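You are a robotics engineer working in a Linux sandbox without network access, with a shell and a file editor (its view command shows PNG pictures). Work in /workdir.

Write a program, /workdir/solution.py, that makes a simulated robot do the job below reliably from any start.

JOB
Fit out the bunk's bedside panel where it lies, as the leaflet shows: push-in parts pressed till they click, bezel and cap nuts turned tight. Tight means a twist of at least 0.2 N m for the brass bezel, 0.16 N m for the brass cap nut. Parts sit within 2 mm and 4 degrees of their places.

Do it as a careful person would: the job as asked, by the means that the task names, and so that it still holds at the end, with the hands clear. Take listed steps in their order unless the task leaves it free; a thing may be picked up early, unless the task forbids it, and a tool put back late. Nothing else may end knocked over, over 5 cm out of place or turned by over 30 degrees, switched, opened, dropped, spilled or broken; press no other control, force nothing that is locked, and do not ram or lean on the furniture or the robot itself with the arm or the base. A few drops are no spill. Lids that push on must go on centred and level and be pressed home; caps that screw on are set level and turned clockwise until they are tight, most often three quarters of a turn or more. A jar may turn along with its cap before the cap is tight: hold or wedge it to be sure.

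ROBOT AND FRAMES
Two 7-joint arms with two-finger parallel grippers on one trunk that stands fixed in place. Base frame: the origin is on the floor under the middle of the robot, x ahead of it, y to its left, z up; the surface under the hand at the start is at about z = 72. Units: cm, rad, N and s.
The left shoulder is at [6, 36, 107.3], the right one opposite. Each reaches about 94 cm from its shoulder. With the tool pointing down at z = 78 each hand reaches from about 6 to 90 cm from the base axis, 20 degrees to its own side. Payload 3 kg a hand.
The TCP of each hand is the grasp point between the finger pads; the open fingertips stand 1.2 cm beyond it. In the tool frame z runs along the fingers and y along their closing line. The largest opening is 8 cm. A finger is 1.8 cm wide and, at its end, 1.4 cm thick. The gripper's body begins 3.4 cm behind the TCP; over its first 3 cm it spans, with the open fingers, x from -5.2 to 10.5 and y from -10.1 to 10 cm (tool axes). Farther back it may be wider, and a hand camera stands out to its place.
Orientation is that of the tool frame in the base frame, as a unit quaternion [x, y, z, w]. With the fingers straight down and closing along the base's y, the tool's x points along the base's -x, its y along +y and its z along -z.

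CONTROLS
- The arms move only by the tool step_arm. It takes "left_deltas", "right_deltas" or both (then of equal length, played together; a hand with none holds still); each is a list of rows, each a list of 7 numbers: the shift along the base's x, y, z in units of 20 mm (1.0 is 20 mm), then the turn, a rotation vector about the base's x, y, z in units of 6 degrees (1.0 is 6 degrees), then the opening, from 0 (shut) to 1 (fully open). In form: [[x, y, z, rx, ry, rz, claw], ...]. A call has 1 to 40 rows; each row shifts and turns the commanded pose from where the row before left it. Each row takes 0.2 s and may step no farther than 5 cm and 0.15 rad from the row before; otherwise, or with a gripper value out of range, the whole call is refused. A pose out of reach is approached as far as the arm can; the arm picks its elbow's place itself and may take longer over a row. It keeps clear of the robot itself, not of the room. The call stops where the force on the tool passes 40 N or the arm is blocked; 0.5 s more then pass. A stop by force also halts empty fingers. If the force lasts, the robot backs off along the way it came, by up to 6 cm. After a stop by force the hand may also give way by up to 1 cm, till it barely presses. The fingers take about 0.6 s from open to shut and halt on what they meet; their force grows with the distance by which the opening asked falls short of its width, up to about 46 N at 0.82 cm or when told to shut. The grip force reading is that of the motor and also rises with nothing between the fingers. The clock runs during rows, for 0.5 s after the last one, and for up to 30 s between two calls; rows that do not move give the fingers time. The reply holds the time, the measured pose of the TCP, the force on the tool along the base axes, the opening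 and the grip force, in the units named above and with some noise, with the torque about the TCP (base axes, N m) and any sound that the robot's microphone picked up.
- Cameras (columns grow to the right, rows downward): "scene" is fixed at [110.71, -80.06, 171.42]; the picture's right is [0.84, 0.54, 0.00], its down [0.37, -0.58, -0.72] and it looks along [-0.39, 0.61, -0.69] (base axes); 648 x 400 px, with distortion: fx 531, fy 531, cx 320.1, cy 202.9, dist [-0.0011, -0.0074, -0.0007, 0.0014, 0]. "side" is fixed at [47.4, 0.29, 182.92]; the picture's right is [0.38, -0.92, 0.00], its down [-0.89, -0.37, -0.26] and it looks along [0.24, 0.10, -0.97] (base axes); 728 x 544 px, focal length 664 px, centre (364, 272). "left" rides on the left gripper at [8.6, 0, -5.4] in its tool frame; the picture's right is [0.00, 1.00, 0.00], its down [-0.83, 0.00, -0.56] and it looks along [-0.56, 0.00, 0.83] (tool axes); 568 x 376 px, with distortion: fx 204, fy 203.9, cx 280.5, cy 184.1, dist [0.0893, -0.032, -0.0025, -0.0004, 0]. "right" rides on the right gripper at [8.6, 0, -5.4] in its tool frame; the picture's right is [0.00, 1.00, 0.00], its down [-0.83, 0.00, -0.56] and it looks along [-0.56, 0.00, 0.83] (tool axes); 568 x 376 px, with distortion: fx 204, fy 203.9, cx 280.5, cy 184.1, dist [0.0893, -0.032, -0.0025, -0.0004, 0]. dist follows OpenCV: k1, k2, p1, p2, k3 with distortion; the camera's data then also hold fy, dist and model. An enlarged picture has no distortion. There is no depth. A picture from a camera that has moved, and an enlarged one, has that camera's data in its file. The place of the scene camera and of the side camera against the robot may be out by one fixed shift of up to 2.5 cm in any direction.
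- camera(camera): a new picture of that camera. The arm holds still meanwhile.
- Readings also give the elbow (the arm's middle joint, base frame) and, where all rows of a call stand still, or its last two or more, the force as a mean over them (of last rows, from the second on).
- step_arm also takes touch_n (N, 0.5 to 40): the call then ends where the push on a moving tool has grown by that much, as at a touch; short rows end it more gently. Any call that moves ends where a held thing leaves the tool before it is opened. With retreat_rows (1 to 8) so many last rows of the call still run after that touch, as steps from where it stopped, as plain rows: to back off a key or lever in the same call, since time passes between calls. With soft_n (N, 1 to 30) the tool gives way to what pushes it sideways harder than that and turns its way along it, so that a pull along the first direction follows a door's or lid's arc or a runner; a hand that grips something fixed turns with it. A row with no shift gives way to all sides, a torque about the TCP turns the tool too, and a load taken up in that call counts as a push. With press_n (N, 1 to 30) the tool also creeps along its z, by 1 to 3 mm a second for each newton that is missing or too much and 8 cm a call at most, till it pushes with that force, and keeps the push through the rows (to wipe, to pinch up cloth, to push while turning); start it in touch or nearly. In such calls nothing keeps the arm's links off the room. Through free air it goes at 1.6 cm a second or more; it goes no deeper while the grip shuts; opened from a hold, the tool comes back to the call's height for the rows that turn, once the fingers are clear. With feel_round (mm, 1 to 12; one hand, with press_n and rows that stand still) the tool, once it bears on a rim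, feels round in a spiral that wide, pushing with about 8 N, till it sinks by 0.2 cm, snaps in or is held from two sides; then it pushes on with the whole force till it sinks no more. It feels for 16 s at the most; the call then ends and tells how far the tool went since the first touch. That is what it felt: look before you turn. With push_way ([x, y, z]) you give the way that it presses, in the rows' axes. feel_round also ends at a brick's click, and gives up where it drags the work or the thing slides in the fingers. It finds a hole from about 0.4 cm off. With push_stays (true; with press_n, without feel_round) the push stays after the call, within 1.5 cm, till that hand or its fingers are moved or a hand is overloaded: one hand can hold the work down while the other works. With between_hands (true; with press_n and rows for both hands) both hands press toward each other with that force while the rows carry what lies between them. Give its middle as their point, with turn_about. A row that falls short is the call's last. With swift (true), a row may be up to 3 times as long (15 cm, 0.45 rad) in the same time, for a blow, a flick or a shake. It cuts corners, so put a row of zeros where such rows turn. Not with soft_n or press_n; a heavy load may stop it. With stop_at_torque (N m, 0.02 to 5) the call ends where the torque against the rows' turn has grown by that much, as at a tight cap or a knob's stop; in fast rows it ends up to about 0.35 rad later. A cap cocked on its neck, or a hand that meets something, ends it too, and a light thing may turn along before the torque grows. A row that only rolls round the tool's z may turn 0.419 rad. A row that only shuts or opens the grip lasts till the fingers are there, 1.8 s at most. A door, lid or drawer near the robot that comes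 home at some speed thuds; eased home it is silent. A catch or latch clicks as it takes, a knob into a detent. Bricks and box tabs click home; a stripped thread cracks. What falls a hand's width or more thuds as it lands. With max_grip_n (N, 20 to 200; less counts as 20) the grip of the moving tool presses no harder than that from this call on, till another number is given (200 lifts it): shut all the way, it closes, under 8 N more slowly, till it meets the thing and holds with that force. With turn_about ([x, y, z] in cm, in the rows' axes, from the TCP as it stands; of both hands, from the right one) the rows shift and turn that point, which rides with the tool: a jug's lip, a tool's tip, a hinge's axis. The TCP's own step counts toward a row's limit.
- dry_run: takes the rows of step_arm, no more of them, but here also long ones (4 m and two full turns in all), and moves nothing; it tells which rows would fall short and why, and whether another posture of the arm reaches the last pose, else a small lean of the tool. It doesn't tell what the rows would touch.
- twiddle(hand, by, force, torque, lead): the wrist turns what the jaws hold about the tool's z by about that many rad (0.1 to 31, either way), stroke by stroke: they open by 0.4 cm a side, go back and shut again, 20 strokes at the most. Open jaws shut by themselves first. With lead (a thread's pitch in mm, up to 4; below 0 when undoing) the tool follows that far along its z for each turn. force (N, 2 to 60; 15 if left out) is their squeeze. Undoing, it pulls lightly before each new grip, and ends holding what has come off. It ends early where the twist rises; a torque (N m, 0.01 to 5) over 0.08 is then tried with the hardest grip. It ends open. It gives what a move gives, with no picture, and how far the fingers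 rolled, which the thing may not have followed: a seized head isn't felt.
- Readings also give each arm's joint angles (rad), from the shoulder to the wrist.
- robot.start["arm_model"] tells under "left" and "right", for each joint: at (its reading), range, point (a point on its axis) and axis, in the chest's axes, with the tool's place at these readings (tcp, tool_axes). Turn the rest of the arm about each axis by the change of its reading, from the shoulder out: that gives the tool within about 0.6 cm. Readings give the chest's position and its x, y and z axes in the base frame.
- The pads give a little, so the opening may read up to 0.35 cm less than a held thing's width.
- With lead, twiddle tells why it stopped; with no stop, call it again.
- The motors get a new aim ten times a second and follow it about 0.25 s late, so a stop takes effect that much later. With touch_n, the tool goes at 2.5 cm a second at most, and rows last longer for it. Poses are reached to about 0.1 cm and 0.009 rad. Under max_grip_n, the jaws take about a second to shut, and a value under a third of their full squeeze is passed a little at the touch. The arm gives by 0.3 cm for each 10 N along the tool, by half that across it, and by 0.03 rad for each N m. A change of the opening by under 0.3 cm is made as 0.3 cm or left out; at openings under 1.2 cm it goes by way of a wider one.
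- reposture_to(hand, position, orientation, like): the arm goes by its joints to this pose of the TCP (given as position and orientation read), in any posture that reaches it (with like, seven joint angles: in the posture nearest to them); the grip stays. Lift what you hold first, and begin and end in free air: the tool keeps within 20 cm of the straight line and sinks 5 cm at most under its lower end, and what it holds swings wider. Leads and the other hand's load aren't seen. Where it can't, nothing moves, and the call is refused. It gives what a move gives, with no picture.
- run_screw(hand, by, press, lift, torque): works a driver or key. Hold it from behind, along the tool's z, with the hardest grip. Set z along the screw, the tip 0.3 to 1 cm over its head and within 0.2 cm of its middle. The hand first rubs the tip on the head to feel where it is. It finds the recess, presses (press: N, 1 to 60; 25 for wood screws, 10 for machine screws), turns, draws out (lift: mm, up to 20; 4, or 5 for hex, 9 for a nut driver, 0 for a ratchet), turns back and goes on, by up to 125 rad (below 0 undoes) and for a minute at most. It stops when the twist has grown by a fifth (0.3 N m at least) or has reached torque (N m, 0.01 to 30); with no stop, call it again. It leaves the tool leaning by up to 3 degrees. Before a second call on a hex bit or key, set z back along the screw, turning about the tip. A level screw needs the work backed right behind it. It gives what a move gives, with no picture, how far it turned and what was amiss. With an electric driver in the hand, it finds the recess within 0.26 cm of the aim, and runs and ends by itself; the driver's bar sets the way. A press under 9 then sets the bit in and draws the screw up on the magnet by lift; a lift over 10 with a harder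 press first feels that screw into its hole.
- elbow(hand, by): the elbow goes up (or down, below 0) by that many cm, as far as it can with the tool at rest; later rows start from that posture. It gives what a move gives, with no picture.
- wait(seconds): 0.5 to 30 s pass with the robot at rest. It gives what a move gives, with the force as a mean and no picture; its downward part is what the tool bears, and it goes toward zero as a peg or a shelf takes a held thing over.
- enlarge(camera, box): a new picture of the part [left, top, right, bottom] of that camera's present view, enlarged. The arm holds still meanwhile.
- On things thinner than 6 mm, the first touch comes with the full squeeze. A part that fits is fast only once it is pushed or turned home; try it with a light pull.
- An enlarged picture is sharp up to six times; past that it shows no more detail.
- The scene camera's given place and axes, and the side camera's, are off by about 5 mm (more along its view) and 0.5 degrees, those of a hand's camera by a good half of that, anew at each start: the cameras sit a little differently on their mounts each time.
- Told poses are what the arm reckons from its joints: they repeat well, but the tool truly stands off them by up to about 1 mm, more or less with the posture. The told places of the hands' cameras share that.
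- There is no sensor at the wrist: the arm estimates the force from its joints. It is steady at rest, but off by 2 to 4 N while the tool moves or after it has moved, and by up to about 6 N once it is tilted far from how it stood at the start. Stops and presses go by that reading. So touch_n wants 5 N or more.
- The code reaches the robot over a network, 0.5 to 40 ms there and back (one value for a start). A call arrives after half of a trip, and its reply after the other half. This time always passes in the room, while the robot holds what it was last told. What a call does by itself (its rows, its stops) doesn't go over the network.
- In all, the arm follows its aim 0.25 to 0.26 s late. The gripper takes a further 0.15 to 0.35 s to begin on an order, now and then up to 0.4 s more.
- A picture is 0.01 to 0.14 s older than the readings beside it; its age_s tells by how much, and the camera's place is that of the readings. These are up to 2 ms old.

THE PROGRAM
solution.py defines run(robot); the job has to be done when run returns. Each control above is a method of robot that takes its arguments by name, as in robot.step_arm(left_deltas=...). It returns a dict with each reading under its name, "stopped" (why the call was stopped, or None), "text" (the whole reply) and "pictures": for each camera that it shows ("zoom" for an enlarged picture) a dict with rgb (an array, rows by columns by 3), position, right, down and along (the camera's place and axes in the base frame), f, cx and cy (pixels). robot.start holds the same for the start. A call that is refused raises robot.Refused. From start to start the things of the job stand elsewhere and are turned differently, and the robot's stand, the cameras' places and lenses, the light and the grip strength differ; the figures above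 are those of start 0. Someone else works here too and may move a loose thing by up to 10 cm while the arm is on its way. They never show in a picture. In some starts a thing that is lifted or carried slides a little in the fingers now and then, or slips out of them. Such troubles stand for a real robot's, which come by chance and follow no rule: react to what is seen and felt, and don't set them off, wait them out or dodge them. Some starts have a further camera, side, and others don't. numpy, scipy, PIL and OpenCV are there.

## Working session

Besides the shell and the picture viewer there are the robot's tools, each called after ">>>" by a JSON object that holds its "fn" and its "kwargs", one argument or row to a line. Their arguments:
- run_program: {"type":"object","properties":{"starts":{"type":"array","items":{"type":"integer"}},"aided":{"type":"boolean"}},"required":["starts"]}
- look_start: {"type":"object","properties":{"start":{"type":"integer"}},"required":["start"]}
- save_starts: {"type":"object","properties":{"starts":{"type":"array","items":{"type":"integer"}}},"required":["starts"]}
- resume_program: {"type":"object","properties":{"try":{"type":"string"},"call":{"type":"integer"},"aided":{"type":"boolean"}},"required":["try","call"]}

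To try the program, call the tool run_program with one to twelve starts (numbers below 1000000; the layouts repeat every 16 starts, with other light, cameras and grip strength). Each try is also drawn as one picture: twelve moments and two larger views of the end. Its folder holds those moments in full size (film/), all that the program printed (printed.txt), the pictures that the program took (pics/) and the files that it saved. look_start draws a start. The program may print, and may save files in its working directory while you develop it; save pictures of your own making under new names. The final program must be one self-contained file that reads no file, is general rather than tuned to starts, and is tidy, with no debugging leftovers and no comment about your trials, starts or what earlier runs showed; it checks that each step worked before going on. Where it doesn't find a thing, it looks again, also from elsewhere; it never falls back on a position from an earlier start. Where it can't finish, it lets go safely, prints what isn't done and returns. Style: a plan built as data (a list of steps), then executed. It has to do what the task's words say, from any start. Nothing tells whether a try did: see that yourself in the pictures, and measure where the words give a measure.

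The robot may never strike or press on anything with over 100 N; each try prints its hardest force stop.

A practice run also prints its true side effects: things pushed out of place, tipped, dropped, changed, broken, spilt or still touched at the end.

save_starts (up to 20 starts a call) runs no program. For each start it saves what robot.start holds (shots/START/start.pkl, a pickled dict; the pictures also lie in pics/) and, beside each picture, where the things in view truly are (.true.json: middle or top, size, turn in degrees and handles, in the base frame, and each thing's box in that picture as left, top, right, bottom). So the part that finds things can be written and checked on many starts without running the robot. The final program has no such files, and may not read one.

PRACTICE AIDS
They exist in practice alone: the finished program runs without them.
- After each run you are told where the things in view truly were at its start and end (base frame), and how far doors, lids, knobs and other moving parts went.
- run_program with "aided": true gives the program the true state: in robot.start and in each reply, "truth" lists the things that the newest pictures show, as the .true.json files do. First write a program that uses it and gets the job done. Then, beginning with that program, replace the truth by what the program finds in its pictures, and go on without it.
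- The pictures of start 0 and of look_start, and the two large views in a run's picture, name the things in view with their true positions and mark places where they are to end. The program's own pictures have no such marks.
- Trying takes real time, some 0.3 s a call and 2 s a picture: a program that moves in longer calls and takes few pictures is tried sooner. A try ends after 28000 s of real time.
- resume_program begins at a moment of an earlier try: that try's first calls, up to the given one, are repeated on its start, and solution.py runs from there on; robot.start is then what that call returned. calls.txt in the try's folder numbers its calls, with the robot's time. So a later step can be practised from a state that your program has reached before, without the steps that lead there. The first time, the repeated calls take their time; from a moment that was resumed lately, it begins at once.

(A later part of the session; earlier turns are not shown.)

```bash
cd /workdir && sed -n 1001,1480p solution.py
```

```text
        P, D = shape.outline(eye)
        seen = np.flatnonzero(shape.cast(eye, unit(P - eye)) > norm(P - eye) - 0.05)
        some = seen[(fractions(count, 1) * len(seen)).astype(int)]
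        found.append([P[some], D[some] * shape.spacing * len(seen) / count])
    return np.swapaxes(found, 0, 1)


class Search:
    """Looks in several views for a part that may lie or lean in any way near a spot."""
    CELLS = 72

    def __init__(self, scans, part, spot, heights):
        self.scans, self.part, self.spot, self.heights = scans, part, spot, heights
        shape, reach, self.random = part.shape, part.shape.radius + 4, np.random.default_rng(0)
        inner = self.random.uniform(shape.low, shape.high, (2000, 3))
        self.points = np.vstack([inner[shape.distance(inner) < 0][:50], self.random.choice(shape.hull, 70)])
        self.corner, self.cell = spot - reach, 2 * reach / self.CELLS
        P = self.corner + self.cell * grid(*[range(self.CELLS)] * 3).reshape(-1, self.CELLS, 3)
        votes = [scan.read(scan.support(part.colour), P)[0] for scan in scans]
        votes = np.where(heights.over(heights.exact, P) < -0.1, -1, (np.mean(votes, 0) + np.min(votes, 0)) / 2)
        self.votes, self.cells = votes.reshape([self.CELLS] * 3), P[votes >= votes.max() - 0.4 * abs(votes.max())]

    def rate(self, poses, blur):
        """How well the colours, and the edges to within so many centimetres, bear out each pose."""
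        shape = self.part.shape
        cells = np.clip(np.rint((apply(poses, self.points) - self.corner) / self.cell).astype(int), 0, self.CELLS - 1)
        total = 1.5 * shape.radius * self.votes[cells[..., 0], cells[..., 1], cells[..., 2]].mean(-1)
        for view in (scan.view for scan in self.scans):
            to_camera = inv(view.camera) @ poses
            eyes = np.linalg.inv(to_camera)[:, :3, 3] - shape.middle
            P, D = sketches(shape)[:, (eyes @ DIRECTIONS.T).argmax(1)]
            uv, scale = view.pixel(apply(to_camera, P)), view.scale(self.spot)
            u, v = np.moveaxis(view.pixel(apply(to_camera, P + 0.1 * D)) - uv, -1, 0)
            level = int(np.clip(np.log2(blur * scale), 0, 3))
            flow = sample(view.flows[level], uv / 2 ** level)
            along_edges = (flow[..., 0] * (v * v - u * u) - flow[..., 1] * 2 * u * v) / (u * u + v * v + 1e-12)
            lengths = np.minimum(10 * np.hypot(u, v) / scale, norm(D))
            total += ((along_edges * view.within(uv) - 0.25) * lengths).sum(1) / len(self.scans)
        return total

    def throws(self, count):
        """Poses in which the part touches down on the cells that speak for it, half of them as it rests on a level."""
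        kind, random = self.part.kind, self.random
        poses = motion(np.c_[np.zeros((count, 3)), Rotation.random(count, 0).as_rotvec()])
        spins = motion(random.uniform(0, 2 * np.pi, (count // 2, 1)) * np.r_[0, 0, 0, Z])
        poses[::2] = spins @ random.choice(kind.rests, count // 2)
        poses[:, :3, 3] = random.choice(self.cells, (count, 2)).mean(1) - poses[:, :3, :3] @ kind.shape.middle
        poses[:, 2, 3] -= np.sort(self.heights.over(self.heights.exact, apply(poses, kind.shape.hull[::3])))[:, 1]
        return poses

    def refined(self, poses, blur):
        """The best pose that comes of the best of these by ever smaller random steps."""
        shape, centre = self.part.shape, pose(self.part.shape.middle)
        poses = poses[np.argsort(-self.rate(poses, blur))[:60]]
        for size in np.geomspace(1, 0.2, 10):
            twists = self.random.normal(size=(len(poses), 24, 6)) * size * twist_spread(blur, 25 / (1 + shape.radius))
            near = poses[:, None] @ centre @ motion(twists * (np.arange(24) > 0)[:, None]) @ inv(centre)
            rates = self.rate(near.reshape(-1, 4, 4), blur * size).reshape(len(poses), -1)
            poses = near[np.arange(len(poses)), rates.argmax(1)][np.argsort(-rates.max(1))[:len(poses) * 7 // 8]]
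        return poses[0]

    def best(self, *hints):
        """The best match, after a search with each side of the part up."""
        part, poses = self.part, self.throws(24000)
        sides, blur = (poses[:, 2, :3] @ np.c_[np.eye(3), -np.eye(3)]).argmax(1), min(0.1 * part.shape.radius, 0.4)
        guesses = [self.refined(poses[sides == side], blur) for side in range(6)]
        best = best_of(judged(self.scans, part.name, T, 0.1, 3, 0.1, 3) for T in [*hints, *guesses])
        flips = [turned_about(part.shape.middle, axis, 180) for axis in (X, Y, Z)]
        for slack in np.multiply(part.shape.radius, (0.12, 0.06)):
            top = part.shape.hull[apply(best.pose, part.shape.hull)[:, 2].argmax()]
            rolls = [turned_about(top, X, angle) for angle in (-45, -30, -15, 15, 30, 45)]
            turns = rolls if part.kind.reversible else flips + part.kind.mistakes
            best = best_of([best, *(judged(self.scans, part.name, best.pose @ T, 0.1, 2, 0.1, 2) for T in turns)])
            best = best_of([best, judged(self.scans, part.name, best.pose, slack, 4, slack, 5)])
        if part.kind.reversible:
            best.pose = max(best.pose @ [np.eye(4), *flips], key=lambda T: T[2, :3] @ (1, 2, 4))
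        return best


def find_large(scans, body, z, xs, ys, yaws):
    """The pose within these bounds at which the outline of a large body takes in most of its colour."""
    supports = [cv2.pyrDown(scan.support(body.colour)[..., 0]) for scan in scans]

    def taken_in(place):
        corners, total = apply(placed(*place[:2], z, place[2]), body.shape.corners), 0
        for scan, support in zip(scans, supports):
            outline = cv2.convexHull(np.clip(4 * scan.view.project(corners), -1e5, 1e5).astype(np.int32))
            total += np.vdot(cv2.fillConvexPoly(np.zeros_like(support), outline, 1, shift=4), support)
        return total

    best = max(grid(spread(*xs, 2), spread(*ys, 2), spread(*yaws, 6)), key=taken_in)
    for size in (1, 1, 0.5, 0.5, 0.25):
        best = max(best + size * grid([0, -1, 1], [0, -1, 1], [0, -3, 3]), key=taken_in)
    return placed(*best[:2], z, best[2])


# ----------------------------------------------------------------- the arms

DOWN = np.diag([-1.0, 1.0, -1.0])
UPPER_ARM, FOREARM, FOREARM_BEND, WRIST_OFFSET, HAND_LENGTH = 32.66, 39.28, 0.212, 8.8, 20.7
ROLL_MIDDLE, ROLL_RANGE = -0.785, 2.862
OPEN, CARRYING_GRIP, FULL_GRIP = 8.0, 20, 200


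class Trouble(Exception):
    """Something did not go as it was meant to."""


class Slip(Trouble):
    """The held part has left the fingers."""


class DeadEnd(Trouble):
    """A trouble that no further attempt will mend."""


def pointing(p, yaw, tilt=0.0):
    """A pose with the fingers down; a tilt above zero lowers the camera's side."""
    return pose(p, turn(Z, yaw) @ turn(Y, -tilt) @ DOWN)


def lean_of(tools):
    return angle_between(tools[..., :3, 2], -Z)


def swing_and_yaw(tool):
    """An orientation as a yaw that is followed by a swing, given as a rotation vector."""
    swing = unit(np.cross(-Z, tool[:3, 2])) * np.radians(lean_of(tool))
    return swing, heading(-Rotation.from_rotvec(-swing).apply(tool[:3, 0]))


def dot(a, b):
    return (a * b).sum(-1, keepdims=True)


@dataclass
class Posture:
    """The arm with its elbow up."""
    slack: np.ndarray   # what is left of its reach
    twist: np.ndarray   # joint 5
    bend: np.ndarray    # joint 6
    roll: np.ndarray    # joint 7, from the middle of its range
    housing: np.ndarray  # points along the axis of joint 6

    @property
    def cost(self):
        room = ROLL_RANGE - abs(self.roll)
        possible = (self.slack > 0.08) & (self.slack < 45) & (room > 0.25) & (self.bend > 0.15) & (abs(self.twist) < 1.9)
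        strain = (0.6 / np.maximum(self.slack + 0.1, 0.1) + np.clip(1 - room / 0.7, 0, 1)
                  + 3 * np.clip(0.5 - self.bend, 0, 1) + 2 * np.clip(abs(self.twist) - 1.3, 0, 1))
        return np.where(possible, strain, np.inf)


class Arm:
    def __init__(self, robot, readings, catches, name):
        self.robot, self.readings, self.catches, self.name = robot, readings, catches, name
        self.side = 1 if name == "left" else -1
        self.shoulder = np.add(readings["chest position"], (6, 36 * self.side, 0))
        self.lens = robot.start["pictures"][name]
        self.told_offset = self.pose[:3, 3] - (camera_pose(self.lens) @ inv(MOUNT))[:3, 3]
        self.mount, self.table_rgb = MOUNT.copy(), None
        self.asked, self.parked, self.strayed = OPEN, False, False
        self.held, self.grip = None, None  # the part in the hand, and its pose in the tool's frame

    def call(self, control, **arguments):
        try:
            reply = getattr(self.robot, control)(**arguments)
        except self.robot.Refused as refusal:
            raise Trouble(f"the robot refused: {refusal}") from refusal
        self.readings.update(reply)
        heard = " ".join(re.findall(r"^heard:.*", reply["text"], re.MULTILINE))
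        self.catches += [sound != "pop" for sound in re.findall("snap|click|pop", heard)]
        if self.held:
            self.held.pose = self.pose @ self.grip
        return reply

    def read(self, name):
        return np.array(self.readings[f"{self.name}_{name}"], float)

    @property
    def pose(self):
        return pose(self.read("position"), Rotation.from_quat(self.read("orientation")).as_matrix())

    @property
    def joints(self):
        return self.read("joint angles")

    @property
    def opening(self):
        return float(self.read("gripper_width"))

    @property
    def gripping(self):
        return self.opening > 0.25

    def posture(self, tools):
        x, z = tools[..., :3, 0], tools[..., :3, 2]
        flange = tools[..., :3, 3] - HAND_LENGTH * z - self.shoulder
        forearm = offset = unit(flange * [1, 1, 0])
        for _ in range(7):
            before, offset = offset, unit(forearm - dot(forearm, z) * z)
            wrist = flange - WRIST_OFFSET * offset
            reach, out = norm(wrist)[..., None], unit(wrist * [1, 1, 0])
            cosine = (FOREARM ** 2 + reach ** 2 - UPPER_ARM ** 2) / (2 * FOREARM * reach)
            slope = np.arcsin(wrist[..., 2:] / reach) - np.arccos(np.clip(cosine, -1, 1)) - FOREARM_BEND
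            forearm = np.cos(slope) * out + np.sin(slope) * Z
        level = np.cross(Z, out)
        twist = np.arctan2(dot(z, level), dot(z, np.cross(level, forearm)))
        roll = -self.side * np.arctan2(dot(x, np.cross(offset, z)), -dot(x, offset))
        roll = np.radians(wrapped(np.degrees(roll - ROLL_MIDDLE)))
        housing = np.stack([self.shoulder + wrist + side * np.cross(offset, z) for side in (-7, 0, 7)], -2)
        bend = np.arctan2(dot(forearm, offset), dot(forearm, z)) * (dot(offset, before) > 0.99)
        return Posture(UPPER_ARM + FOREARM - reach[..., 0], twist[..., 0], bend[..., 0], roll[..., 0], housing)

    def way(self, start, goal, stride=3.5):
        """Poses that lead from one pose to another, with the yaw going the way that the wrist allows."""
        (swing0, yaw0), (swing1, yaw1) = swing_and_yaw(start), swing_and_yaw(goal)
        ends = np.array([start, goal])
        bearings, rolls = heading(ends[:, :3, 3] - self.shoulder), np.degrees(self.posture(ends).roll)
        foreseen = bearings[1] - bearings[0] + self.side * (rolls[1] - rolls[0])
        spin = foreseen + wrapped(yaw1 - yaw0 - foreseen)
        shift, angle = goal[:3, 3] - start[:3, 3], norm(swing1 - swing0) + np.radians(abs(spin))
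        rows = int(np.ceil(max(norm(shift) / stride, angle / 0.14, 1)))
        return [pose(start[:3, 3] + t * shift, Rotation.from_rotvec(swing0 + t * (swing1 - swing0)).as_matrix()
                     @ turn(Z, yaw0 + t * spin) @ DOWN) for t in np.arange(1, rows + 1) / rows]

    def follow(self, poses, opening=None, **options):
        """Moves through poses, one to a row, and gives the robot's reply."""
        self.asked, self.parked = self.asked if opening is None else opening, False
        rows = [[*(b[:3, 3] - a[:3, 3]) / 2, *np.degrees(rotvec(b[:3, :3] @ a[:3, :3].T)) / 6, self.asked / OPEN]
                for a, b in zip([self.pose, *poses], poses)]
        for i in range(0, len(rows), 40):
            reply = self.call("step_arm", **{f"{self.name}_deltas": np.array(rows[i:i + 40]).tolist()}, **options)
            if self.held and "left the tool" in str(reply["stopped"]):
                lost, self.held = self.held, None
                raise Slip(f"the {lost.name} slipped out of the fingers")
            if reply["stopped"]:
                break
        return reply

    def go(self, goal, opening=None, stride=2.0, rest=1, **options):
        """Moves in a straight line."""
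        return self.follow(self.way(self.pose, goal, stride) + [goal] * rest, opening, **options)

    def stay(self, rows, opening=None, **options):
        return self.follow([self.pose] * rows, opening, **options)

    def open_to(self, opening):
        """Sets the empty fingers, which are slow while their force is limited, and waits until they are there."""
        for _ in range(3):
            if abs(self.opening - opening) > 0.3:
                self.stay(2, opening, max_grip_n=FULL_GRIP)

    def lookout(self, x, y, z, yaw, tilt):
        return pointing((x, y * self.side, z), yaw * self.side, tilt)

    def lookouts(self, spot, z, ways):
        """Poses over a spot, or as near to it as the arm reaches with ease."""
        out = (spot - self.shoulder) * [1, 1, 0]
        x, y, _ = self.shoulder + unit(out) * min(norm(out), 72)
        return [pointing((x, y, z + higher), heading(out) + self.side * yaw, tilt) for yaw, tilt, higher in ways]

    def picture(self, box):
        box = [int(round(edge)) for edge in box]
        return View(self.call("enlarge", camera=self.name, box=box)["pictures"]["zoom"], self)

    def wide(self):
        return self.picture([0, 0, *self.lens["rgb"].shape[1::-1]])

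    def zoom(self, points, margin=0.5):
        """An enlarged picture that holds the points and so many centimetres around them."""
        lens, size = self.lens, np.array(self.lens["rgb"].shape[1::-1])
        P = apply(inv(self.pose @ self.mount), points)
        depth = np.maximum(P[:, 2:], 1.0)
        flat = np.clip(P[:, :2] / depth, -1.3, 1.3)
        r2, (k1, k2) = np.minimum(dot(flat, flat), 2.5), lens["dist"][:2]
        uv = flat * (1 + k1 * r2 + k2 * r2 ** 2) * lens["f"] + [lens["cx"], lens["cy"]]
        reach = margin * lens["f"] / depth
        low, high = np.clip((uv - reach).min(0), 0, size), np.clip((uv + reach).max(0), 0, size)
        half = size / 2 * np.clip(((high - low) / size).max(), 1 / 6, 1)
        middle = np.clip((low + high) / 2, half, size - half)
        return self.picture([*middle - half, *middle + half])


# -------------------------------------------------------- room for the hand

def ring(r, z):
    return np.array([turn(Z, a) @ (r, 0, z) for a in range(0, 360, 30)])


FINGER_POINTS = np.vstack([grid([-0.9, 0, 0.9], [0, 0.72, 1.45], [1.2]),
                           grid([-0.9, 0.9], [0, 0.72, 1.45], [0.3, -0.6]),
                           grid([-1.1, 0, 1.1], [2.05], [-1.4]), grid([-1.2, 0, 1.2], [1.2, 2.0, 2.7], [-2.3])])
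BODY_POINTS = np.vstack([grid([-2, 0, 2], spread(-10, 10, 1.7), [-3.45]),
                         grid([-2.2, 2.2], spread(-10, 10, 2), [-7, -10.5]),
                         grid([-5.2, -3.6], [-1.5, 0, 1.5], [-4.2, -6.3, -8.5]),
                         *[grid([x], [-1.3, 0, 1.3], [z]) for x, z in ((9.64, -4.7), (7.56, -6.1), (11.04, -6.77))],
                         [(4.5, 0, -8.3), (6.5, 0, -7.3)], ring(4.7, -11), ring(4.7, -14), ring(4.7, -17)])
SLIDE = 2.8  # how much lower a part may come to hang when it slides in the fingers
CELL, MAP_CORNER, MAP_CELLS = 0.1, np.array([30.0, -85.0]), np.array([1000, 1700])


def finger_points(tools, widths, gaps):
    """Points around the room that the fingers sweep between a width and a wider gap."""
    half = np.where(FINGER_POINTS[:, 1] > 0.3, np.reshape(gaps, (-1, 1)), np.reshape(widths, (-1, 1))) / 2
    one = FINGER_POINTS + half[..., None] * Y
    return apply(tools, np.concatenate([one, one * [1, -1, 1]], 1))


def cells_of(P):
    return np.clip(np.rint((P[..., :2] - MAP_CORNER) / CELL).astype(int), 0, MAP_CELLS - 1)


@cache
def tops_of(shape, packed_pose):
    """The cells that a shape covers and its height over each."""
    body = Body("", shape, "", np.frombuffer(packed_pose).reshape(4, 4))
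    cells = cells_of(apply(body.pose, shape.corners))
    rows, columns = (np.arange(low, high + 1) for low, high in zip(cells.min(0), cells.max(0)))
    spots = grid(rows, columns, [0]) * CELL + [*MAP_CORNER, 150]
    tops = 150 - body.cast(spots, np.tile(-Z, (len(spots), 1)))
    return np.ix_(rows, columns), tops.reshape(len(rows), len(columns))


class Heights:
    """How high things stand over each spot, with narrow and wide margins around them."""

    def __init__(self, world, but=(), coming=()):
        self.floor = world.table_z
        self.exact = np.full(MAP_CELLS, self.floor, np.float32)
        for body in [*world.bodies(but), *coming]:
            window, tops = tops_of(body.shape, body.pose.tobytes())
            self.exact[window] = np.maximum(self.exact[window], tops)
        self.tight, self.roomy, self.wide = (cv2.dilate(self.exact, np.ones((n, n), np.uint8)) for n in (3, 15, 81))

    @staticmethod
    def over(tops, P):
        cells = cells_of(P)
        return P[..., 2] - tops[cells[..., 0], cells[..., 1]]

    def room(self, arm, tools, widths, gaps):
        """How far each tool could sink before it comes too near to something, and what crowding costs."""
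        fingers, body = finger_points(tools, widths, gaps), apply(tools, BODY_POINTS)
        tips = self.over(self.tight, fingers).min(1)
        hand = np.minimum(self.over(self.roomy, body).min(1),
                          self.over(self.wide, arm.posture(tools).housing).min(1) - 5.6)
        beside = self.over(self.roomy, fingers).min(1) < np.minimum(tips, 0.3) - 0.1
        crowding = 0.8 * beside + 0.5 * np.clip((0.3 - tips) / 0.2, 0, 1) + 2 * np.clip((0.8 - hand) / 0.55, 0, 1)
        return np.minimum(tips - 0.1, hand - 0.25), crowding

    def clear_above(self, arm, tool, least):
        """The pose so far above another, or farther, at which the fingers have room at any opening."""
        gaps = spread(0, OPEN, 1)
        return raised(tool, max(least, 0.5 - self.room(arm, np.array([tool] * len(gaps)), gaps, gaps)[0].min()))

    def hidden(self, tools, spot):
        """Whether something stands between the hand's camera and a spot."""
        eyes = apply(tools, MOUNT[:3, 3])[:, None]
        return self.over(self.tight, spot + spread(0.15, 0.9, 0.07)[:, None] * (eyes - spot)).min(1) < 0

    def cruise(self, arm, way):
        """The poses of a way, raised until the hand and what it holds clear everything.

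        A part is carried no higher than it has to be, so that it does not fall far if it slips.
        """
        tools = np.array(way)
        hand = [finger_points(tools, 0, OPEN), finger_points(tools, 0, arm.opening), apply(tools, BODY_POINTS)]
        load = [apply(tools @ arm.grip, arm.held.shape.hull)] if arm.held else []
        near = cv2.dilate(self.roomy, np.ones((21, 21), np.uint8))
        room = np.min([np.minimum(self.over(near, P) - margin, P[..., 2] - self.floor - 4.3).min(1)
                       for points, margin in ((hand, 1.2), (load, SLIDE)) for P in points], 0)
        rows = np.arange(len(way))
        fall = (1.5 if arm.held else 0) * np.maximum(abs(rows - rows[:, None]) - 1, 0)
        levels = (np.where(room < 0, tools[:, 2, 3] - room, 0) - fall).max(1)
        return [raised(tool, max(level - tool[2, 3], 0)) for tool, level in zip(way, levels)]


# ------------------------------------------------------------------- grasps

@dataclass
class Grasps:
    tools: np.ndarray   # in the part's frame
    widths: np.ndarray
    gaps: np.ndarray    # the opening with which the fingers come and go
    costs: np.ndarray


class Contact:
    """How the pads of many tools meet a shape when they close on it from a gap."""

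    def __init__(self, shape, tools, gap=OPEN, spacing=0.3):
        pad = grid(spread(-0.85, 0.85, spacing), [0], spread(-0.55, 1.15, spacing))
        lines = np.repeat(tools[:, :3, 1], len(pad), 0)
        depths = [shape.cast(apply(tools, pad + side * gap / 2 * Y).reshape(-1, 3), -side * lines) for side in (1, -1)]
        faces = gap / 2 - np.minimum(depths, 99).reshape(2, len(tools), len(pad))
        outer = faces.max(2)
        touches = faces > outer[..., None] - 0.06
        spots = (touches[..., None] * pad).sum(2) / touches.sum(2)[..., None]
        radii = touches * norm(pad - spots[:, :, None])
        self.tools, self.widths = tools.copy(), outer.sum(0)
        self.tools[:, :3, 3] += tools[:, :3, 1] * (outer[0] - outer[1])[:, None] / 2
        self.spot, self.skew = spots.mean(0), norm(spots[0] - spots[1])
        self.span, self.moment = radii.max(2).min(0), radii.mean(2).min(0)
        self.hull = apply(np.linalg.inv(self.tools), shape.hull)

    @property
    def sound(self):
        """Whether the pads have a hold and no other part of the hand is in the way."""
        hull = self.hull
        by_finger = hull * [1, 0, 1] + (np.abs(hull) - self.widths[:, None, None] / 2) * Y
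        clear = (PALM.distance(hull).min(1) > 0.25) & (norm(hull - MOUNT[:3, 3]).min(1) > 3.0)
        for link, T in FINGER[1:]:
            clear &= link.distance(apply(inv(T), by_finger)).min(1) > 0
        return clear & (self.widths > 0.4) & (self.widths < OPEN - 0.7) & (self.span > 0.22)

    @property
    def costs(self):
        return 0.5 / (0.25 + self.span) + 0.05 / (0.03 + self.moment) + abs(self.spot[:, 0])


def pinch_grasps(shape, axis, points, web=None):
    """The grasps that close along one axis of a shape, from all round that axis.

    To pinch the web between a pocket and the part's end, the fingers open by just that much and go in from above.
    """
    tools = np.array([pose(p, np.array([np.cross(y, z), y, z]).T) for p in points for y in (axis, -axis)
                      for z in (turn(axis, a) @ np.roll(axis, 1) for a in range(0, 360, 15))])
    contact = Contact(shape, tools, 2.0 if web else OPEN, 0.15 if web else 0.3)
    tools, widths, sound = contact.tools, contact.widths, contact.sound & (contact.skew < (0.5 if web else 0.1))
    gaps = np.minimum(widths + web if web else np.full(len(tools), np.ptp(shape.hull @ axis) + 1.0), OPEN)
    if web:
        on_the_way = finger_points(tools, gaps, gaps) + grid([0], [-0.15, 0.15], spread(0, 1.5, 0.1))[:, None, None]
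        sound &= (shape.distance(on_the_way).min((0, 2)) > -0.02) & (lean_of(tools) < 35)
    lever = norm(np.cross(shape.middle - apply(tools, contact.spot[:, None])[:, 0], tools[:, :3, 1]))
    out_of_sight = np.maximum(contact.hull[..., 0].max(1) - 8.5, 0)
    costs = contact.costs + 0.15 * lever + 0.6 * out_of_sight + 3.0 * bool(web)
    return [values[sound] for values in (tools, widths, gaps, costs)]


@cache
def grasps_of(kind):
    pinches = [pinch_grasps(kind.shape, *pinch) for pinch in kind.pinches]
    return Grasps(*(np.concatenate(values) for values in zip(*pinches)))


def rough_grasps(part, arms, heights):
    """Grasps for a part at the end of the reach or in a corner: on whatever edges and faces the pads can meet."""
    arm = min(arms, key=lambda arm: norm(arm.shoulder - part.middle))
    points, tools = apply(part.pose, part.shape.hull), []
    far = norm(arm.shoulder - part.middle) > 85
    bearings = heading(part.middle - arm.shoulder) + (spread(-60, 60, 6) if far else spread(-180, 174, 6))
    for bearing, lean, side in itertools.product(bearings, spread(0, 45, 4) if far else (0, 15, 30), (1, -1)):
        own = points @ turn(Z, bearing)
        (near, right, low), (beyond, left, top) = own.min(0), own.max(0)
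        if left - right < OPEN - 0.5:
            spots = grid(spread(near, beyond, max(0.35, (beyond - near) / 14)), [(left + right) / 2],
                         spread(low + 1.4, top + 1.1, 0.3)) @ turn(Z, bearing).T
            tools += [pointing(p, bearing + 90 - 90 * side, side * lean) for p in spots]
    tools = np.reshape(tools, (-1, 4, 4))
    tools = tools[np.isfinite(arm.posture(tools).cost)]
    tools = tools[::len(tools) // 12000 + 1]
    extents = np.ptp(tools[:, :3, 1] @ points.T, axis=1)
    tools = tools[heights.room(arm, tools, extents, extents + 1)[0] > 0]
    contact = Contact(part.shape, inv(part.pose) @ tools[::len(tools) // 2500 + 1], spacing=0.15)
    extents = np.ptp(contact.hull[..., 1], axis=1)
    short, skew = 1 - contact.widths / extents, contact.skew / extents
    sound = contact.sound & (short < 0.06) & (skew < 0.4)
    costs = contact.costs + 30 * short + 3 * skew + 0.3 * abs(contact.hull[..., 0].mean(1))
    best = np.argsort(np.where(sound, costs, np.inf))[:min(sound.sum(), 500)]
    return Grasps(contact.tools[best], contact.widths[best], np.minimum(extents[best] + 1, OPEN), costs[best])


# ---------------------------------------------------------- planning a move

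SPINS = np.array([placed(yaw=yaw) for yaw in range(0, 360, 15)])
SPOTS = np.vstack([grid([-9.0, -1.5, 9.0], [-16, -8, 0.5, 8, 16], [0]),
                   grid([-14, -6], [-38, -29, 29, 38], [-PANEL_HEIGHT])])
MOVE_COST = 4.0
```

```bash
cd /workdir && sed -n 1481,1940p solution.py
```

```text
@dataclass
class Place:
    """Where a part lies or can be put."""
    pose: np.ndarray
    cost: float = 0.0
    host: Body = None       # what it goes into
    travel: float = 0.0     # how far it goes into that
    hold: float = 0.0       # how far it has to be in before it may be let go
    step: Step = None       # the step of the plan, if this is its seat
    spare: float = 0.0      # how far above this place the hand may run out of room

    def poses(self, kind):
        """The poses that all come to the same here."""
        alike = kind.alike if self.step else []
        return self.pose @ (SPINS if kind.round else np.array([np.eye(4), *alike]))


@dataclass
class Move:
    """A part is carried to a place, or, with no width between the fingers, dragged there under their tips."""
    part: Part
    arm: Arm
    grasp: np.ndarray   # the tool's pose in the part's frame
    width: float
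    gap: float
    place: Place
    goal: np.ndarray    # the part's pose there
    cost: float
    rough: bool = True  # whether the part may turn as the fingers close

    @property
    def entered(self):
        """Whether the part is already in the hole that it is meant for."""
        offset = (self.part.pose - self.goal)[:3, 3]
        return bool(self.place.host) and norm(offset[:2]) < 1 and offset[2] < self.place.travel + 0.3


def cheapest(moves):
    return min((move for move in moves if move and np.isfinite(move.cost)), key=lambda move: move.cost, default=None)


class Planner:
    """Finds the cheapest series of moves that brings a part to its seat, with room for what is coming."""

    def __init__(self, world, arms, part, step, coming=(), gone=()):
        self.world, self.arms, self.part, self.kind = world, arms, part, part.kind
        self.grasps, self.heights = grasps_of(part.kind), Heights(world, [part, *gone], coming)
        spare = 0 if step.how == "screw" else step.travel - step.hold
        self.seat = Place(world.panel.pose @ step.seat, 0.0, world.panel, step.travel, step.hold, step, spare)

    def rate(self, place, grasps, heights):
        """For each arm and grasp: what it costs to hold the part so at a place, and the tool's pose for that."""
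        step, tools = place.step, place.poses(self.kind)[:, None] @ grasps.tools
        leans, rolls = lean_of(tools), abs(tools[..., 2, 1])
        most = 61 if step is None else 1 if step.how == "screw" else 46
        foot = place.pose[:3, 3] + place.travel * Z if place.host else apply(place.pose, self.kind.shape.middle)
        costs = np.full((len(self.arms), *leans.shape), np.inf)
        for a, arm in enumerate(self.arms):
            k, g = np.nonzero((leans < most) & (rolls < (0.2 if place.host else 0.55)))
            strain = arm.posture(tools[k, g]).cost
            k, g, strain = (values[np.isfinite(strain)] for values in (k, g, strain))
            if len(k):
                room, crowding = heights.room(arm, tools[k, g], grasps.widths[g], grasps.gaps[g])
                blind = heights.hidden(pose((place.travel + 2) * Z) @ tools[k, g], foot + 0.3 * Z)
                overhead = norm((apply(tools[k, g], MOUNT[:3, 3]) - foot)[:, :2]) < 3
                sight = np.array([leans[k, g], rolls[k, g], np.maximum(-tools[k, g, 2, 0], 0), blind, overhead]).T @ (
                    (0.17, 8, 4, 3, 0) if step else (0.015, 8, 0.5, 1.5, 4 * bool(place.host)))
                short = (room < 0) * (1 - 0.5 * room)
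                turning = (8 * norm(grasps.tools[g, :2, 3]) + 2 * strain) * bool(step and step.how == "screw")
                costs[a, k, g] = np.where(room < -place.spare, np.inf, strain + crowding + sight + short + turning)
        return costs.min(1), tools[costs.argmin(1), np.arange(len(grasps.tools))]

    def stations(self, rests):
        """The places where the part can be put down to be gripped anew."""
        kind, heights, places = self.kind, self.heights, []
        for rest, spot in itertools.product(rests, SPOTS):
            hull = apply(rest, kind.shape.hull)
            feet, on_end = hull[hull[:, 2] < 0.06], abs(rest[2, 2]) > 0.9
            footing = np.ptp(feet[:, :2], axis=0).max() / hull[:, 2].max()
            rolls = kind.round and not on_end
            for yaw in [] if footing < 0.2 else [0] if kind.round and on_end else range(0, 360, 30):
                T = self.world.panel.pose @ placed(*spot, yaw)
                towards_edge = abs((T @ rest)[1, 2]) * (self.part.name != "peg")
                borne = (np.abs(heights.over(heights.exact, apply(T, feet))) < 0.1).mean() > 0.95
                if borne and heights.over(heights.roomy, apply(T, hull)).min() > -0.05 and self.on_table(apply(T, hull)):
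                    places.append(Place(T @ rest, rolls * (1.5 + 12 * towards_edge) + 3 * (footing < 0.48)))
        if self.part.name == "peg":
            block = self.world.block
            places += [Place(block.pose @ placed(0, y, 0.4), 0.0, block, 1.4, 1.2) for y in (-2.4, 2.4)]
        return places

    def on_table(self, points):
        return apply(inv(self.world.panel.pose), points)[:, 0].min() > -18.5

    def routes(self, rests):
        """Places to go to, each with the least cost of the moves that are still needed from there."""
        places = [self.seat, *self.stations(rests)]
        holds = np.array([self.rate(place, self.grasps, self.heights)[0] for place in places])
        costs, onward = [place.cost for place in places], np.r_[0, np.full(len(places) - 1, np.inf)]
        for _ in range(4):
            ends = (holds + (onward + costs)[:, None, None]).min(0) + self.grasps.costs + MOVE_COST
            onward[1:] = (holds[1:] + ends).min((1, 2))
        return [(cost, place) for cost, place in zip(onward + costs, places) if np.isfinite(cost)]

    def grip_cost(self, shift=0.0):
        """What it costs to grip the part where it lies, or after a shift."""
        picks, _ = self.rate(Place(shifted(self.part.pose, shift)), self.grasps, self.heights)
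        return (picks + self.grasps.costs).min()

    def best_move(self, routes, grasps, heights):
        part, best = self.part, None
        picks, pick_tools = self.rate(Place(part.pose), grasps, heights)
        for tool in part.failures:
            picks += 3.0 * (np.abs(pick_tools - tool).max((2, 3)) < 0.5)
        picks += grasps.costs + MOVE_COST
        for onward, place in sorted(routes, key=lambda route: route[0]):
            if onward + picks.min() >= (best.cost if best else np.inf):
                break
            holds, tools = self.rate(place, grasps, self.heights)
            a, g = np.unravel_index((picks + holds).argmin(), picks.shape)
            grasp = inv(part.pose) @ pick_tools[a, g]
            best = cheapest([best, Move(part, self.arms[a], grasp, grasps.widths[g], grasps.gaps[g], place,
                                        tools[a, g] @ inv(grasp), picks[a, g] + holds[a, g] + onward,
                                        grasps is not self.grasps)])
        return best

    def plan(self, aside=False):
        """The move to make next, or None if the part cannot be brought to its seat."""
        kind, up, panel_z = self.kind, self.part.pose[2, :3], self.world.panel.pose[2, 3]
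        heights = Heights(self.world, [self.part]) if aside else self.heights
        direct = None if aside else self.best_move([(0, self.seat)], self.grasps, heights)
        if direct and direct.cost < 9.5:
            return direct

        def as_it_lies(T):
            return T[2, :3] @ up > 0.9 or kind.round and abs(T[2, 2] - up[2]) < 0.2

        for rests in ([rest for rest in kind.rests if rest[2, 2] > 0.99 or as_it_lies(rest)], kind.rests):
            routes = self.routes(rests)
            if aside:
                routes = [(cost + 5 * (place.pose[2, 3] > panel_z - 0.1), place) for cost, place in routes
                          if not place.step]
            move = self.best_move(routes, self.grasps, heights)
            if routes and (move is None or move.arm.posture(self.part.pose @ move.grasp).slack < 0.5):
                rough = rough_grasps(self.part, self.arms, heights)
                level = [(cost, replace(place, spare=1.2)) for cost, place in routes
                         if not place.host and as_it_lies(place.pose)]
                move = cheapest([move, self.best_move(level, rough, heights) if len(rough.tools) else None])
            if move:
                return move
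        return None

    def fingertips(self, yaws, tilts):
        """Tools whose shut fingertips rest on top of the part."""
        part = self.part
        depths = part.cast(part.middle + grid([-0.7, 0, 0.7], [-0.7, 0, 0.7], [20]), np.tile(-Z, (9, 1)))
        crown = part.middle + max(20 - depths.min(), 0) * Z
        return np.array([pointing(crown, yaw, tilt) @ pose((-0.9 * np.sign(tilt), 0, -1.2))
                         for yaw in yaws for tilt in tilts])

    def can_slide(self, shift):
        hull = apply(self.part.pose, self.part.shape.hull)
        way = hull + spread(0.1, 1, 0.1)[:, None, None] * shift
        return self.heights.over(self.heights.exact, way).min() > -0.15 and self.on_table(hull + shift)

    def stroke(self, tools, shift, costs):
        """The cheapest move that pulls the part along under one of these tools, or None."""
        part, goal, moves = self.part, shifted(self.part.pose, shift), []
        for arm in self.arms:
            totals = costs + 2 * MOVE_COST
            for way in (pose(t * shift) @ tools for t in (0, 0.5, 1)):
                room, crowding = self.heights.room(arm, way, 0, 0)
                totals = totals + np.where(room > 0, (arm.posture(way).cost + crowding) / 3, np.inf)
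            moves.append(Move(part, arm, inv(part.pose) @ tools[totals.argmin()], 0, 0, Place(goal), goal, totals.min()))
        return cheapest(moves)

    def drag(self):
        """A move that drags the part to where it can be gripped, or None."""
        hull, moves = apply(self.part.pose, self.part.shape.hull), []
        tools = self.fingertips(range(0, 360, 30), range(-45, 46, 15))
        awkward = 0.02 * lean_of(tools) + 0.5 * np.minimum(np.ptp(tools[:, :3, 1] @ hull.T, axis=1), 7)
        for far, bearing in itertools.product((2, 3.5, 6, 9), range(0, 360, 20)):
            shift = turn(Z, bearing) @ (far, 0, 0)
            if self.can_slide(shift) and np.isfinite(grip := self.grip_cost(shift)):
                moves.append(self.stroke(tools, shift, grip + 0.2 * far + 0.15 * np.ptp(hull @ unit(shift)) + awkward))
        return cheapest(moves)

    def topple(self):
        """For a bar that stands on its edge: a move that tips it over, or one that takes it to where that can be done.

        Under the fingertips it tips as far as the hand leans ahead.
        """
        upright, across = abs(self.part.pose[2, 1]), unit(self.part.pose[:3, 2] * [1, 1, 0])
        if self.part.name != "book bar" or upright < 0.7:
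            return None
        strokes = [self.stroke(self.fingertips([heading(-side * way)], [side * 42]), 2 * way, 0.0)
                   for way in (across, -across) if upright > 0.99 and self.can_slide(3.5 * way) for side in (1, -1)]
        routes = [(place.cost, place) for place in self.stations(self.kind.rests)]
        return cheapest(strokes) or self.best_move(routes, self.grasps, self.heights)

    def somewhere(self, move):
        """A move that puts the part down from the grip in which it is held."""
        grasp = inv(move.arm.grip)
        grasps = Grasps(grasp[None], np.array([move.width]), np.array([move.gap]), np.zeros(1))
        a, moves = self.arms.index(move.arm), []
        for place in self.stations(self.kind.rests):
            holds, tools = self.rate(place, grasps, self.heights)
            cost = holds[a, 0] + place.cost + 0.05 * norm(place.pose[:3, 3] - self.part.middle)
            if not place.host:
                moves.append(replace(move, grasp=grasp, place=place, goal=tools[a, 0] @ inv(grasp), cost=cost, rough=True))
        back = self.part.former
        return cheapest(moves) or replace(move, grasp=grasp, place=Place(back), goal=back, rough=True)


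# ------------------------------------------------- going about and looking

# Where a hand looks from: x, y towards its own side, z, its yaw towards its own side, and its tilt.
PARKED, PARKED_JOINTS = (56, 62, 98, -30, 0), [-0.48, 0.17, 0, 2.1, 0, 0.86, -1.0]
OVERVIEW = [(70, 45, 100, 0, -15), (70, 20, 100, 0, -15)]
LOOKOUTS = [OVERVIEW + [(68, -2, 98, 0, -15)],
            [(74, 8, 93, -90, -15), (74, 35, 93, -90, -15), (60, 60, 96, 0, -15)],
            [(58, 30, 92, 0, -15), (58, 2, 92, 0, -15), (72, 20, 95, 90, -20)]]
# How a hand looks at a spot: its yaw from the shoulder's bearing towards its own side, its tilt, and how much higher.
CLOSE_LOOKS = [(0, -15, 0), (-80, -10, 0), (70, -10, 0)]
ALL_ROUND = [(70, 15, 2), (0, -15, 6), (-60, 10, 0), (-125, -10, 4)]


class Bench:
    """The two arms and what they know of the things before them."""

    def __init__(self, robot):
        readings = dict(robot.start)
        self.catches = []  # for each catch that was heard lately: whether it took or let go
        self.arms = [Arm(robot, readings, self.catches, name) for name in ("left", "right")]
        self.world = World()
        self.unfinished = None  # the move that a trouble has broken off

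    def travel(self, arm, goal, opening=None):
        """Goes up, over and down to a pose, once the other arm is out of the way."""
        for other in self.arms:
            if not other.parked and (other is not arm or arm.strayed or abs(arm.joints[2]) > 0.9):
                self.park(other)
        self.cross(arm, goal, opening)

    def cross(self, arm, goal, opening=None):
        start = arm.pose
        way = Heights(self.world, [arm.held]).cruise(arm, [start, *arm.way(start, goal, 3.0)])
        up, over = way[0], way[-1]
        if up[2, 3] > start[2, 3] + 0.15:
            self.reach(arm, up)
        self.reach(arm, over, opening, way)
        if opening is not None:
            arm.open_to(opening)
        if over[2, 3] > goal[2, 3] + 0.15:
            self.reach(arm, goal)

    @staticmethod
    def reach(arm, goal, opening=None, via=()):
        """Moves to a pose in free air, straight or by way of others, and makes sure that it got there."""
        for way in (via, ()):
            reply = arm.follow([*way, goal], opening) if way else arm.go(goal, opening, stride=3.0)
            off = inv(goal) @ arm.pose
            if reply["stopped"]:
                raise Trouble(f"the {arm.name} arm was stopped: {reply['stopped']}")
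            if norm(off[:3, 3]) < 0.5 and norm(rotvec(off[:3, :3])) < 0.05:
                return
        arm.strayed = True
        raise Trouble(f"the {arm.name} arm fell short of a pose")

    def park(self, arm):
        """Takes an arm out of the way, and brings its joints back if they have strayed."""
        goal = arm.lookout(*PARKED)
        if arm.strayed:
            arm.go(raised(arm.pose, max(goal[2, 3] - arm.pose[2, 3], 0)))
        else:
            self.cross(arm, goal, None if arm.held else OPEN)
        if arm.strayed or abs(arm.joints[2]) > 0.3 or arm.joints[1] < 0:
            with suppress(Trouble):
                arm.call("reposture_to", hand=arm.name, position=goal[:3, 3].tolist(),
                         orientation=Rotation.from_matrix(goal[:3, :3]).as_quat().tolist(), like=PARKED_JOINTS)
        arm.parked, arm.strayed = norm(arm.pose[:3, 3] - goal[:3, 3]) < 5, False

    def nearest_arm(self, spot):
        return min(self.arms, key=lambda arm: norm(arm.shoulder - spot))

    @property
    def busy_first(self):
        return sorted(self.arms, key=lambda arm: arm.parked)

    def look_from(self, arm, lookout):
        self.travel(arm, lookout, OPEN)
        return arm.wide()

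    def survey(self):
        """Finds the panel, gauges the cameras on it, and finds everything else."""
        world, views = self.world, []
        for arm in self.arms:
            views += [self.look_from(arm, arm.lookout(*at)) for at in OVERVIEW]
            table = grid(spread(55, 90, 1), arm.side * spread(10, 60, 1), [world.table_z])
            seen = views[-2].project(table[views[-2].sees(table, [])])
            arm.table_rgb = np.median(sample(views[-2].levels[0], seen[None])[0], 0)
        inner = views[1::2]
        world.set_panel(self.find_fixture(inner, world.panel, PANEL_HEIGHT, (64, 80), (-28, 28), 30))
        gauged = {arm: self.gauge_camera(arm, [view for view in views if view.arm is arm]) for arm in self.arms[::-1]}
        twist = sum(twist for twist, _ in gauged.values()) / 2
        world.set_panel(world.panel.pose @ motion(twist))
        views = [view for _, own in gauged.values() for view in own]
        y = world.panel.pose[1, 3]
        for body, xs, ys, most in ((world.leaflet, (86, 106), (y - 14, y + 14), 27),
                                   (world.rack, (64, 90), (y + 24, y + 44), 15),
                                   (world.block, (64, 90), (y - 44, y - 22), 15)):
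            body.pose = self.find_fixture(views, body, 0, xs, ys, most)
        world.rack.colour = "black"  # from now on the wooden parts in it count by themselves
        for name, slot in RACK_SLOTS.items():
            world.loose(name)[0].pose = world.rack.pose @ slot
        for arm in self.arms:
            for at in OVERVIEW[::-1]:
                self.take_stock(self.look_from(arm, arm.lookout(*at)), steepest=50)
        self.gauge_fixture(world.block)

    def look_round(self, spot, points, margin):
        """Enlarged pictures of some points from three sides."""
        arm, views = self.nearest_arm(spot), []
        for at in arm.lookouts(spot, spot[2] + 13, CLOSE_LOOKS):
            self.travel(arm, at, OPEN)
            views.append(arm.zoom(points, margin))
        return views

    def gauge_fixture(self, body):
        """Corrects the pose of a thing on the table."""
        views = self.look_round(body.middle, apply(body.pose, body.shape.corners), 1.5)
        for shift, degrees in ((0.6, 5), (0.15, 1.5)):
            body.pose = settle_lying(views, body, self.world.bodies([body]), shift, degrees, 0.02, 0.02).move @ body.pose

    def find_fixture(self, views, body, z, xs, ys, most_yaw):
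        """Searches a region of the table for a large thing, by its colour and then by its edges."""
        world, spot = self.world, np.array([np.mean(xs), np.mean(ys), self.world.table_z])
        views = sorted(views, key=lambda view: norm(view.project(spot) - view.centre))[:4]
        scans = [Scan(view, world) for view in views]
        found = body.at(find_large(scans, body, world.table_z + z, xs, ys, (-most_yaw, most_yaw)))
        return settle_lying(views, found, world.bodies(), 0.5, 2.0, 0.02, 0.02).move @ found.pose

    def gauge_camera(self, arm, views):
        """Fits a camera's mount to views of the panel from all round; gives the panel's correction and the views."""
        panel = self.world.panel
        lookouts = arm.lookouts(panel.pose[:3, 3] - 2 * X, panel.pose[2, 3] + 15, ALL_ROUND)
        views = views + [self.look_from(arm, at) for at in lookouts]
        seen = panel.at(panel.pose)
        for _ in range(2):
            sigma = np.r_[twist_spread(0.5, (0.02, 0.02, 1)), twist_spread(0.25, 0.3)]
            fit = Fitter(views, [seen], [], seen.pose, sigma).best()
            seen.pose, arm.mount = fit.move @ seen.pose, arm.mount @ motion(fit.twist[6:])
        if fit.quality < 0.5:
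            raise Trouble("the panel was not found")
        change = inv(panel.pose) @ seen.pose
        return np.r_[change[:3, 3], rotvec(change[:3, :3])], views

    def take_stock(self, view, steepest=70):
        """Forgets the parts that a wide view shows to be gone, and looks closely at what it cannot explain.

        Gives the patches that are still unexplained then.
        """
        world, arm = self.world, view.arm
        scan = Scan(view, world)
        for part in world.loose():
            if part.pose is not None and part is not arm.held and scan.shows(part) is False:
                part.forget()
        tried, riddles = [], []
        while missing := [part for part in world.loose() if part.pose is None]:
            blobs = [blob for blob in Scan(view, world).blobs({part.colour for part in missing})
                     if angle_between(blob.middle - view.eye, -Z) < steepest
                     and all(hue != blob.hue or norm(blob.middle - spot) > 1.5 for hue, spot in tried)]
            if not blobs:
                break
            tried.append((blobs[0].hue, blobs[0].middle))
            close = Scan(arm.zoom(blobs[0].behind, 1.5), world)
            blob = min((blob for blob in close.blobs({part.colour for part in missing}) if blob.hue == blobs[0].hue),
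                       key=lambda blob: norm(blob.middle - blobs[0].middle) - np.sqrt(blob.area), default=None)
            match = blob and identify(close, blob, {part.name for part in world.loose()})
            for part in [part for part in missing if match and match.good and part.name == match.name][:1]:
                part.pose = match.pose
                break
            else:
                riddles.append(blobs[0])
        return riddles

    def examine(self, part, spot):
        """Looks from three sides for a part that may lie or lean in any way near a spot."""
        views = self.look_round(spot, spot[None], part.shape.radius + 3)
        hints = [T for T in (part.pose, part.former) if T is not None and norm(part.at(T).middle - spot) < 7]
        part.forget()
        match = Search([Scan(view, self.world) for view in views], part, spot, Heights(self.world)).best(*hints)
        camouflaged = part.colour == "wood" and match.quality > 0.65  # on the panel only its edges show
        if match.quality > 0.45 and match.cover > (-0.1 if camouflaged else 0.1):
            part.pose, part.examined = match.pose, True

    def find(self, parts):
        """Those of some parts whose place is known; if none, looks round where they were and all over the table."""
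        lookouts = [(arm, at) for part in parts if part.last_seen is not None
                    for arm in [self.nearest_arm(part.last_seen)] for at in arm.lookouts(part.last_seen, 93, CLOSE_LOOKS)]
        lookouts += [(arm, arm.lookout(*at)) for group in LOOKOUTS for arm in self.busy_first for at in group]
        spots = []
        for arm, at in lookouts:
            if all(part.pose is None for part in parts):
                view = self.look_from(arm, at)
                for blob in self.take_stock(view):
                    spot = view.on_level(blob.uv, blob.middle[2] + 1.2).mean(0)
                    if (all(part.pose is None for part in parts) and SPEAKS[parts[0].colour][blob.hue] == 1
                            and blob.area > 0.7 * parts[0].shape.radius and all(norm(spot - old) > 3 for old in spots)):
                        spots.append(spot)
                        self.examine(parts[0], spot)
        if all(part.pose is None for part in parts):
            raise DeadEnd(f"the {parts[0].name} is nowhere to be seen")
        return [part for part in parts if part.pose is not None]


# ---------------------------------------------------- taking up and carrying

class Hands(Bench):
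    """Takes parts up, brings them over their places and lets them go."""

    def sight(self, arm, part, shift, degrees, least):
        """Corrects the pose of a lying part from close by, and makes sure that it lies the way it was thought to."""
        view = arm.zoom(apply(part.pose, part.shape.corners), 2 * shift + 0.4)
        others = self.world.bodies([part])
        fit = settle_lying([view], part, others, shift, degrees)
        if fit.length < 150:
            return True
        part.pose = fit.move @ part.pose
        if fit.quality < (0.3 if part.examined else least) or Scan(view, self.world, [part]).shows(part) is False:
            raise Trouble(f"the {part.name} is not where it was")
        if part.kind.mistakes:
            poses = part.pose @ part.kind.mistakes
            fits = [settle_lying([view], part.at(T), others, 0.06, 0.5) for T in poses]
            part.doubts += np.array([other.evidence - fit.evidence for other in fits]) / view.scale(part.middle)
            if part.doubts.max() > 1.0:
                likelier = part.doubts.argmax()
                part.pose, part.doubts = fits[likelier].move @ poses[likelier], 0.0
                return False
        return True

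    def approach(self, move):
        """Brings the hand close over a part; gives the pose to go down to, or None if the part lies another way."""
        arm, part = move.arm, move.part
        entry = inv(part.pose) @ way_in(part, part.pose @ move.grasp, move.gap) if move.width else move.grasp
        self.travel(arm, Heights(self.world).clear_above(arm, part.pose @ entry, 7), OPEN)
        if not self.sight(arm, part, 0.25, 3.0, 0.55):
            return None
        tool = part.pose @ entry
        above = min(depth_below(part, tool, move.gap), 4.5)
        self.reach(arm, raised(tool, arm.pose[2, 3] - tool[2, 3]), move.gap)
        arm.open_to(move.gap)
        self.reach(arm, raised(tool, above + 0.7))
        if not self.sight(arm, part, 0.08, 1.0, 0.35):
            return None
        tool = part.pose @ entry
        self.reach(arm, raised(tool, above + 0.3))
        return tool

    def drag(self, move):
```

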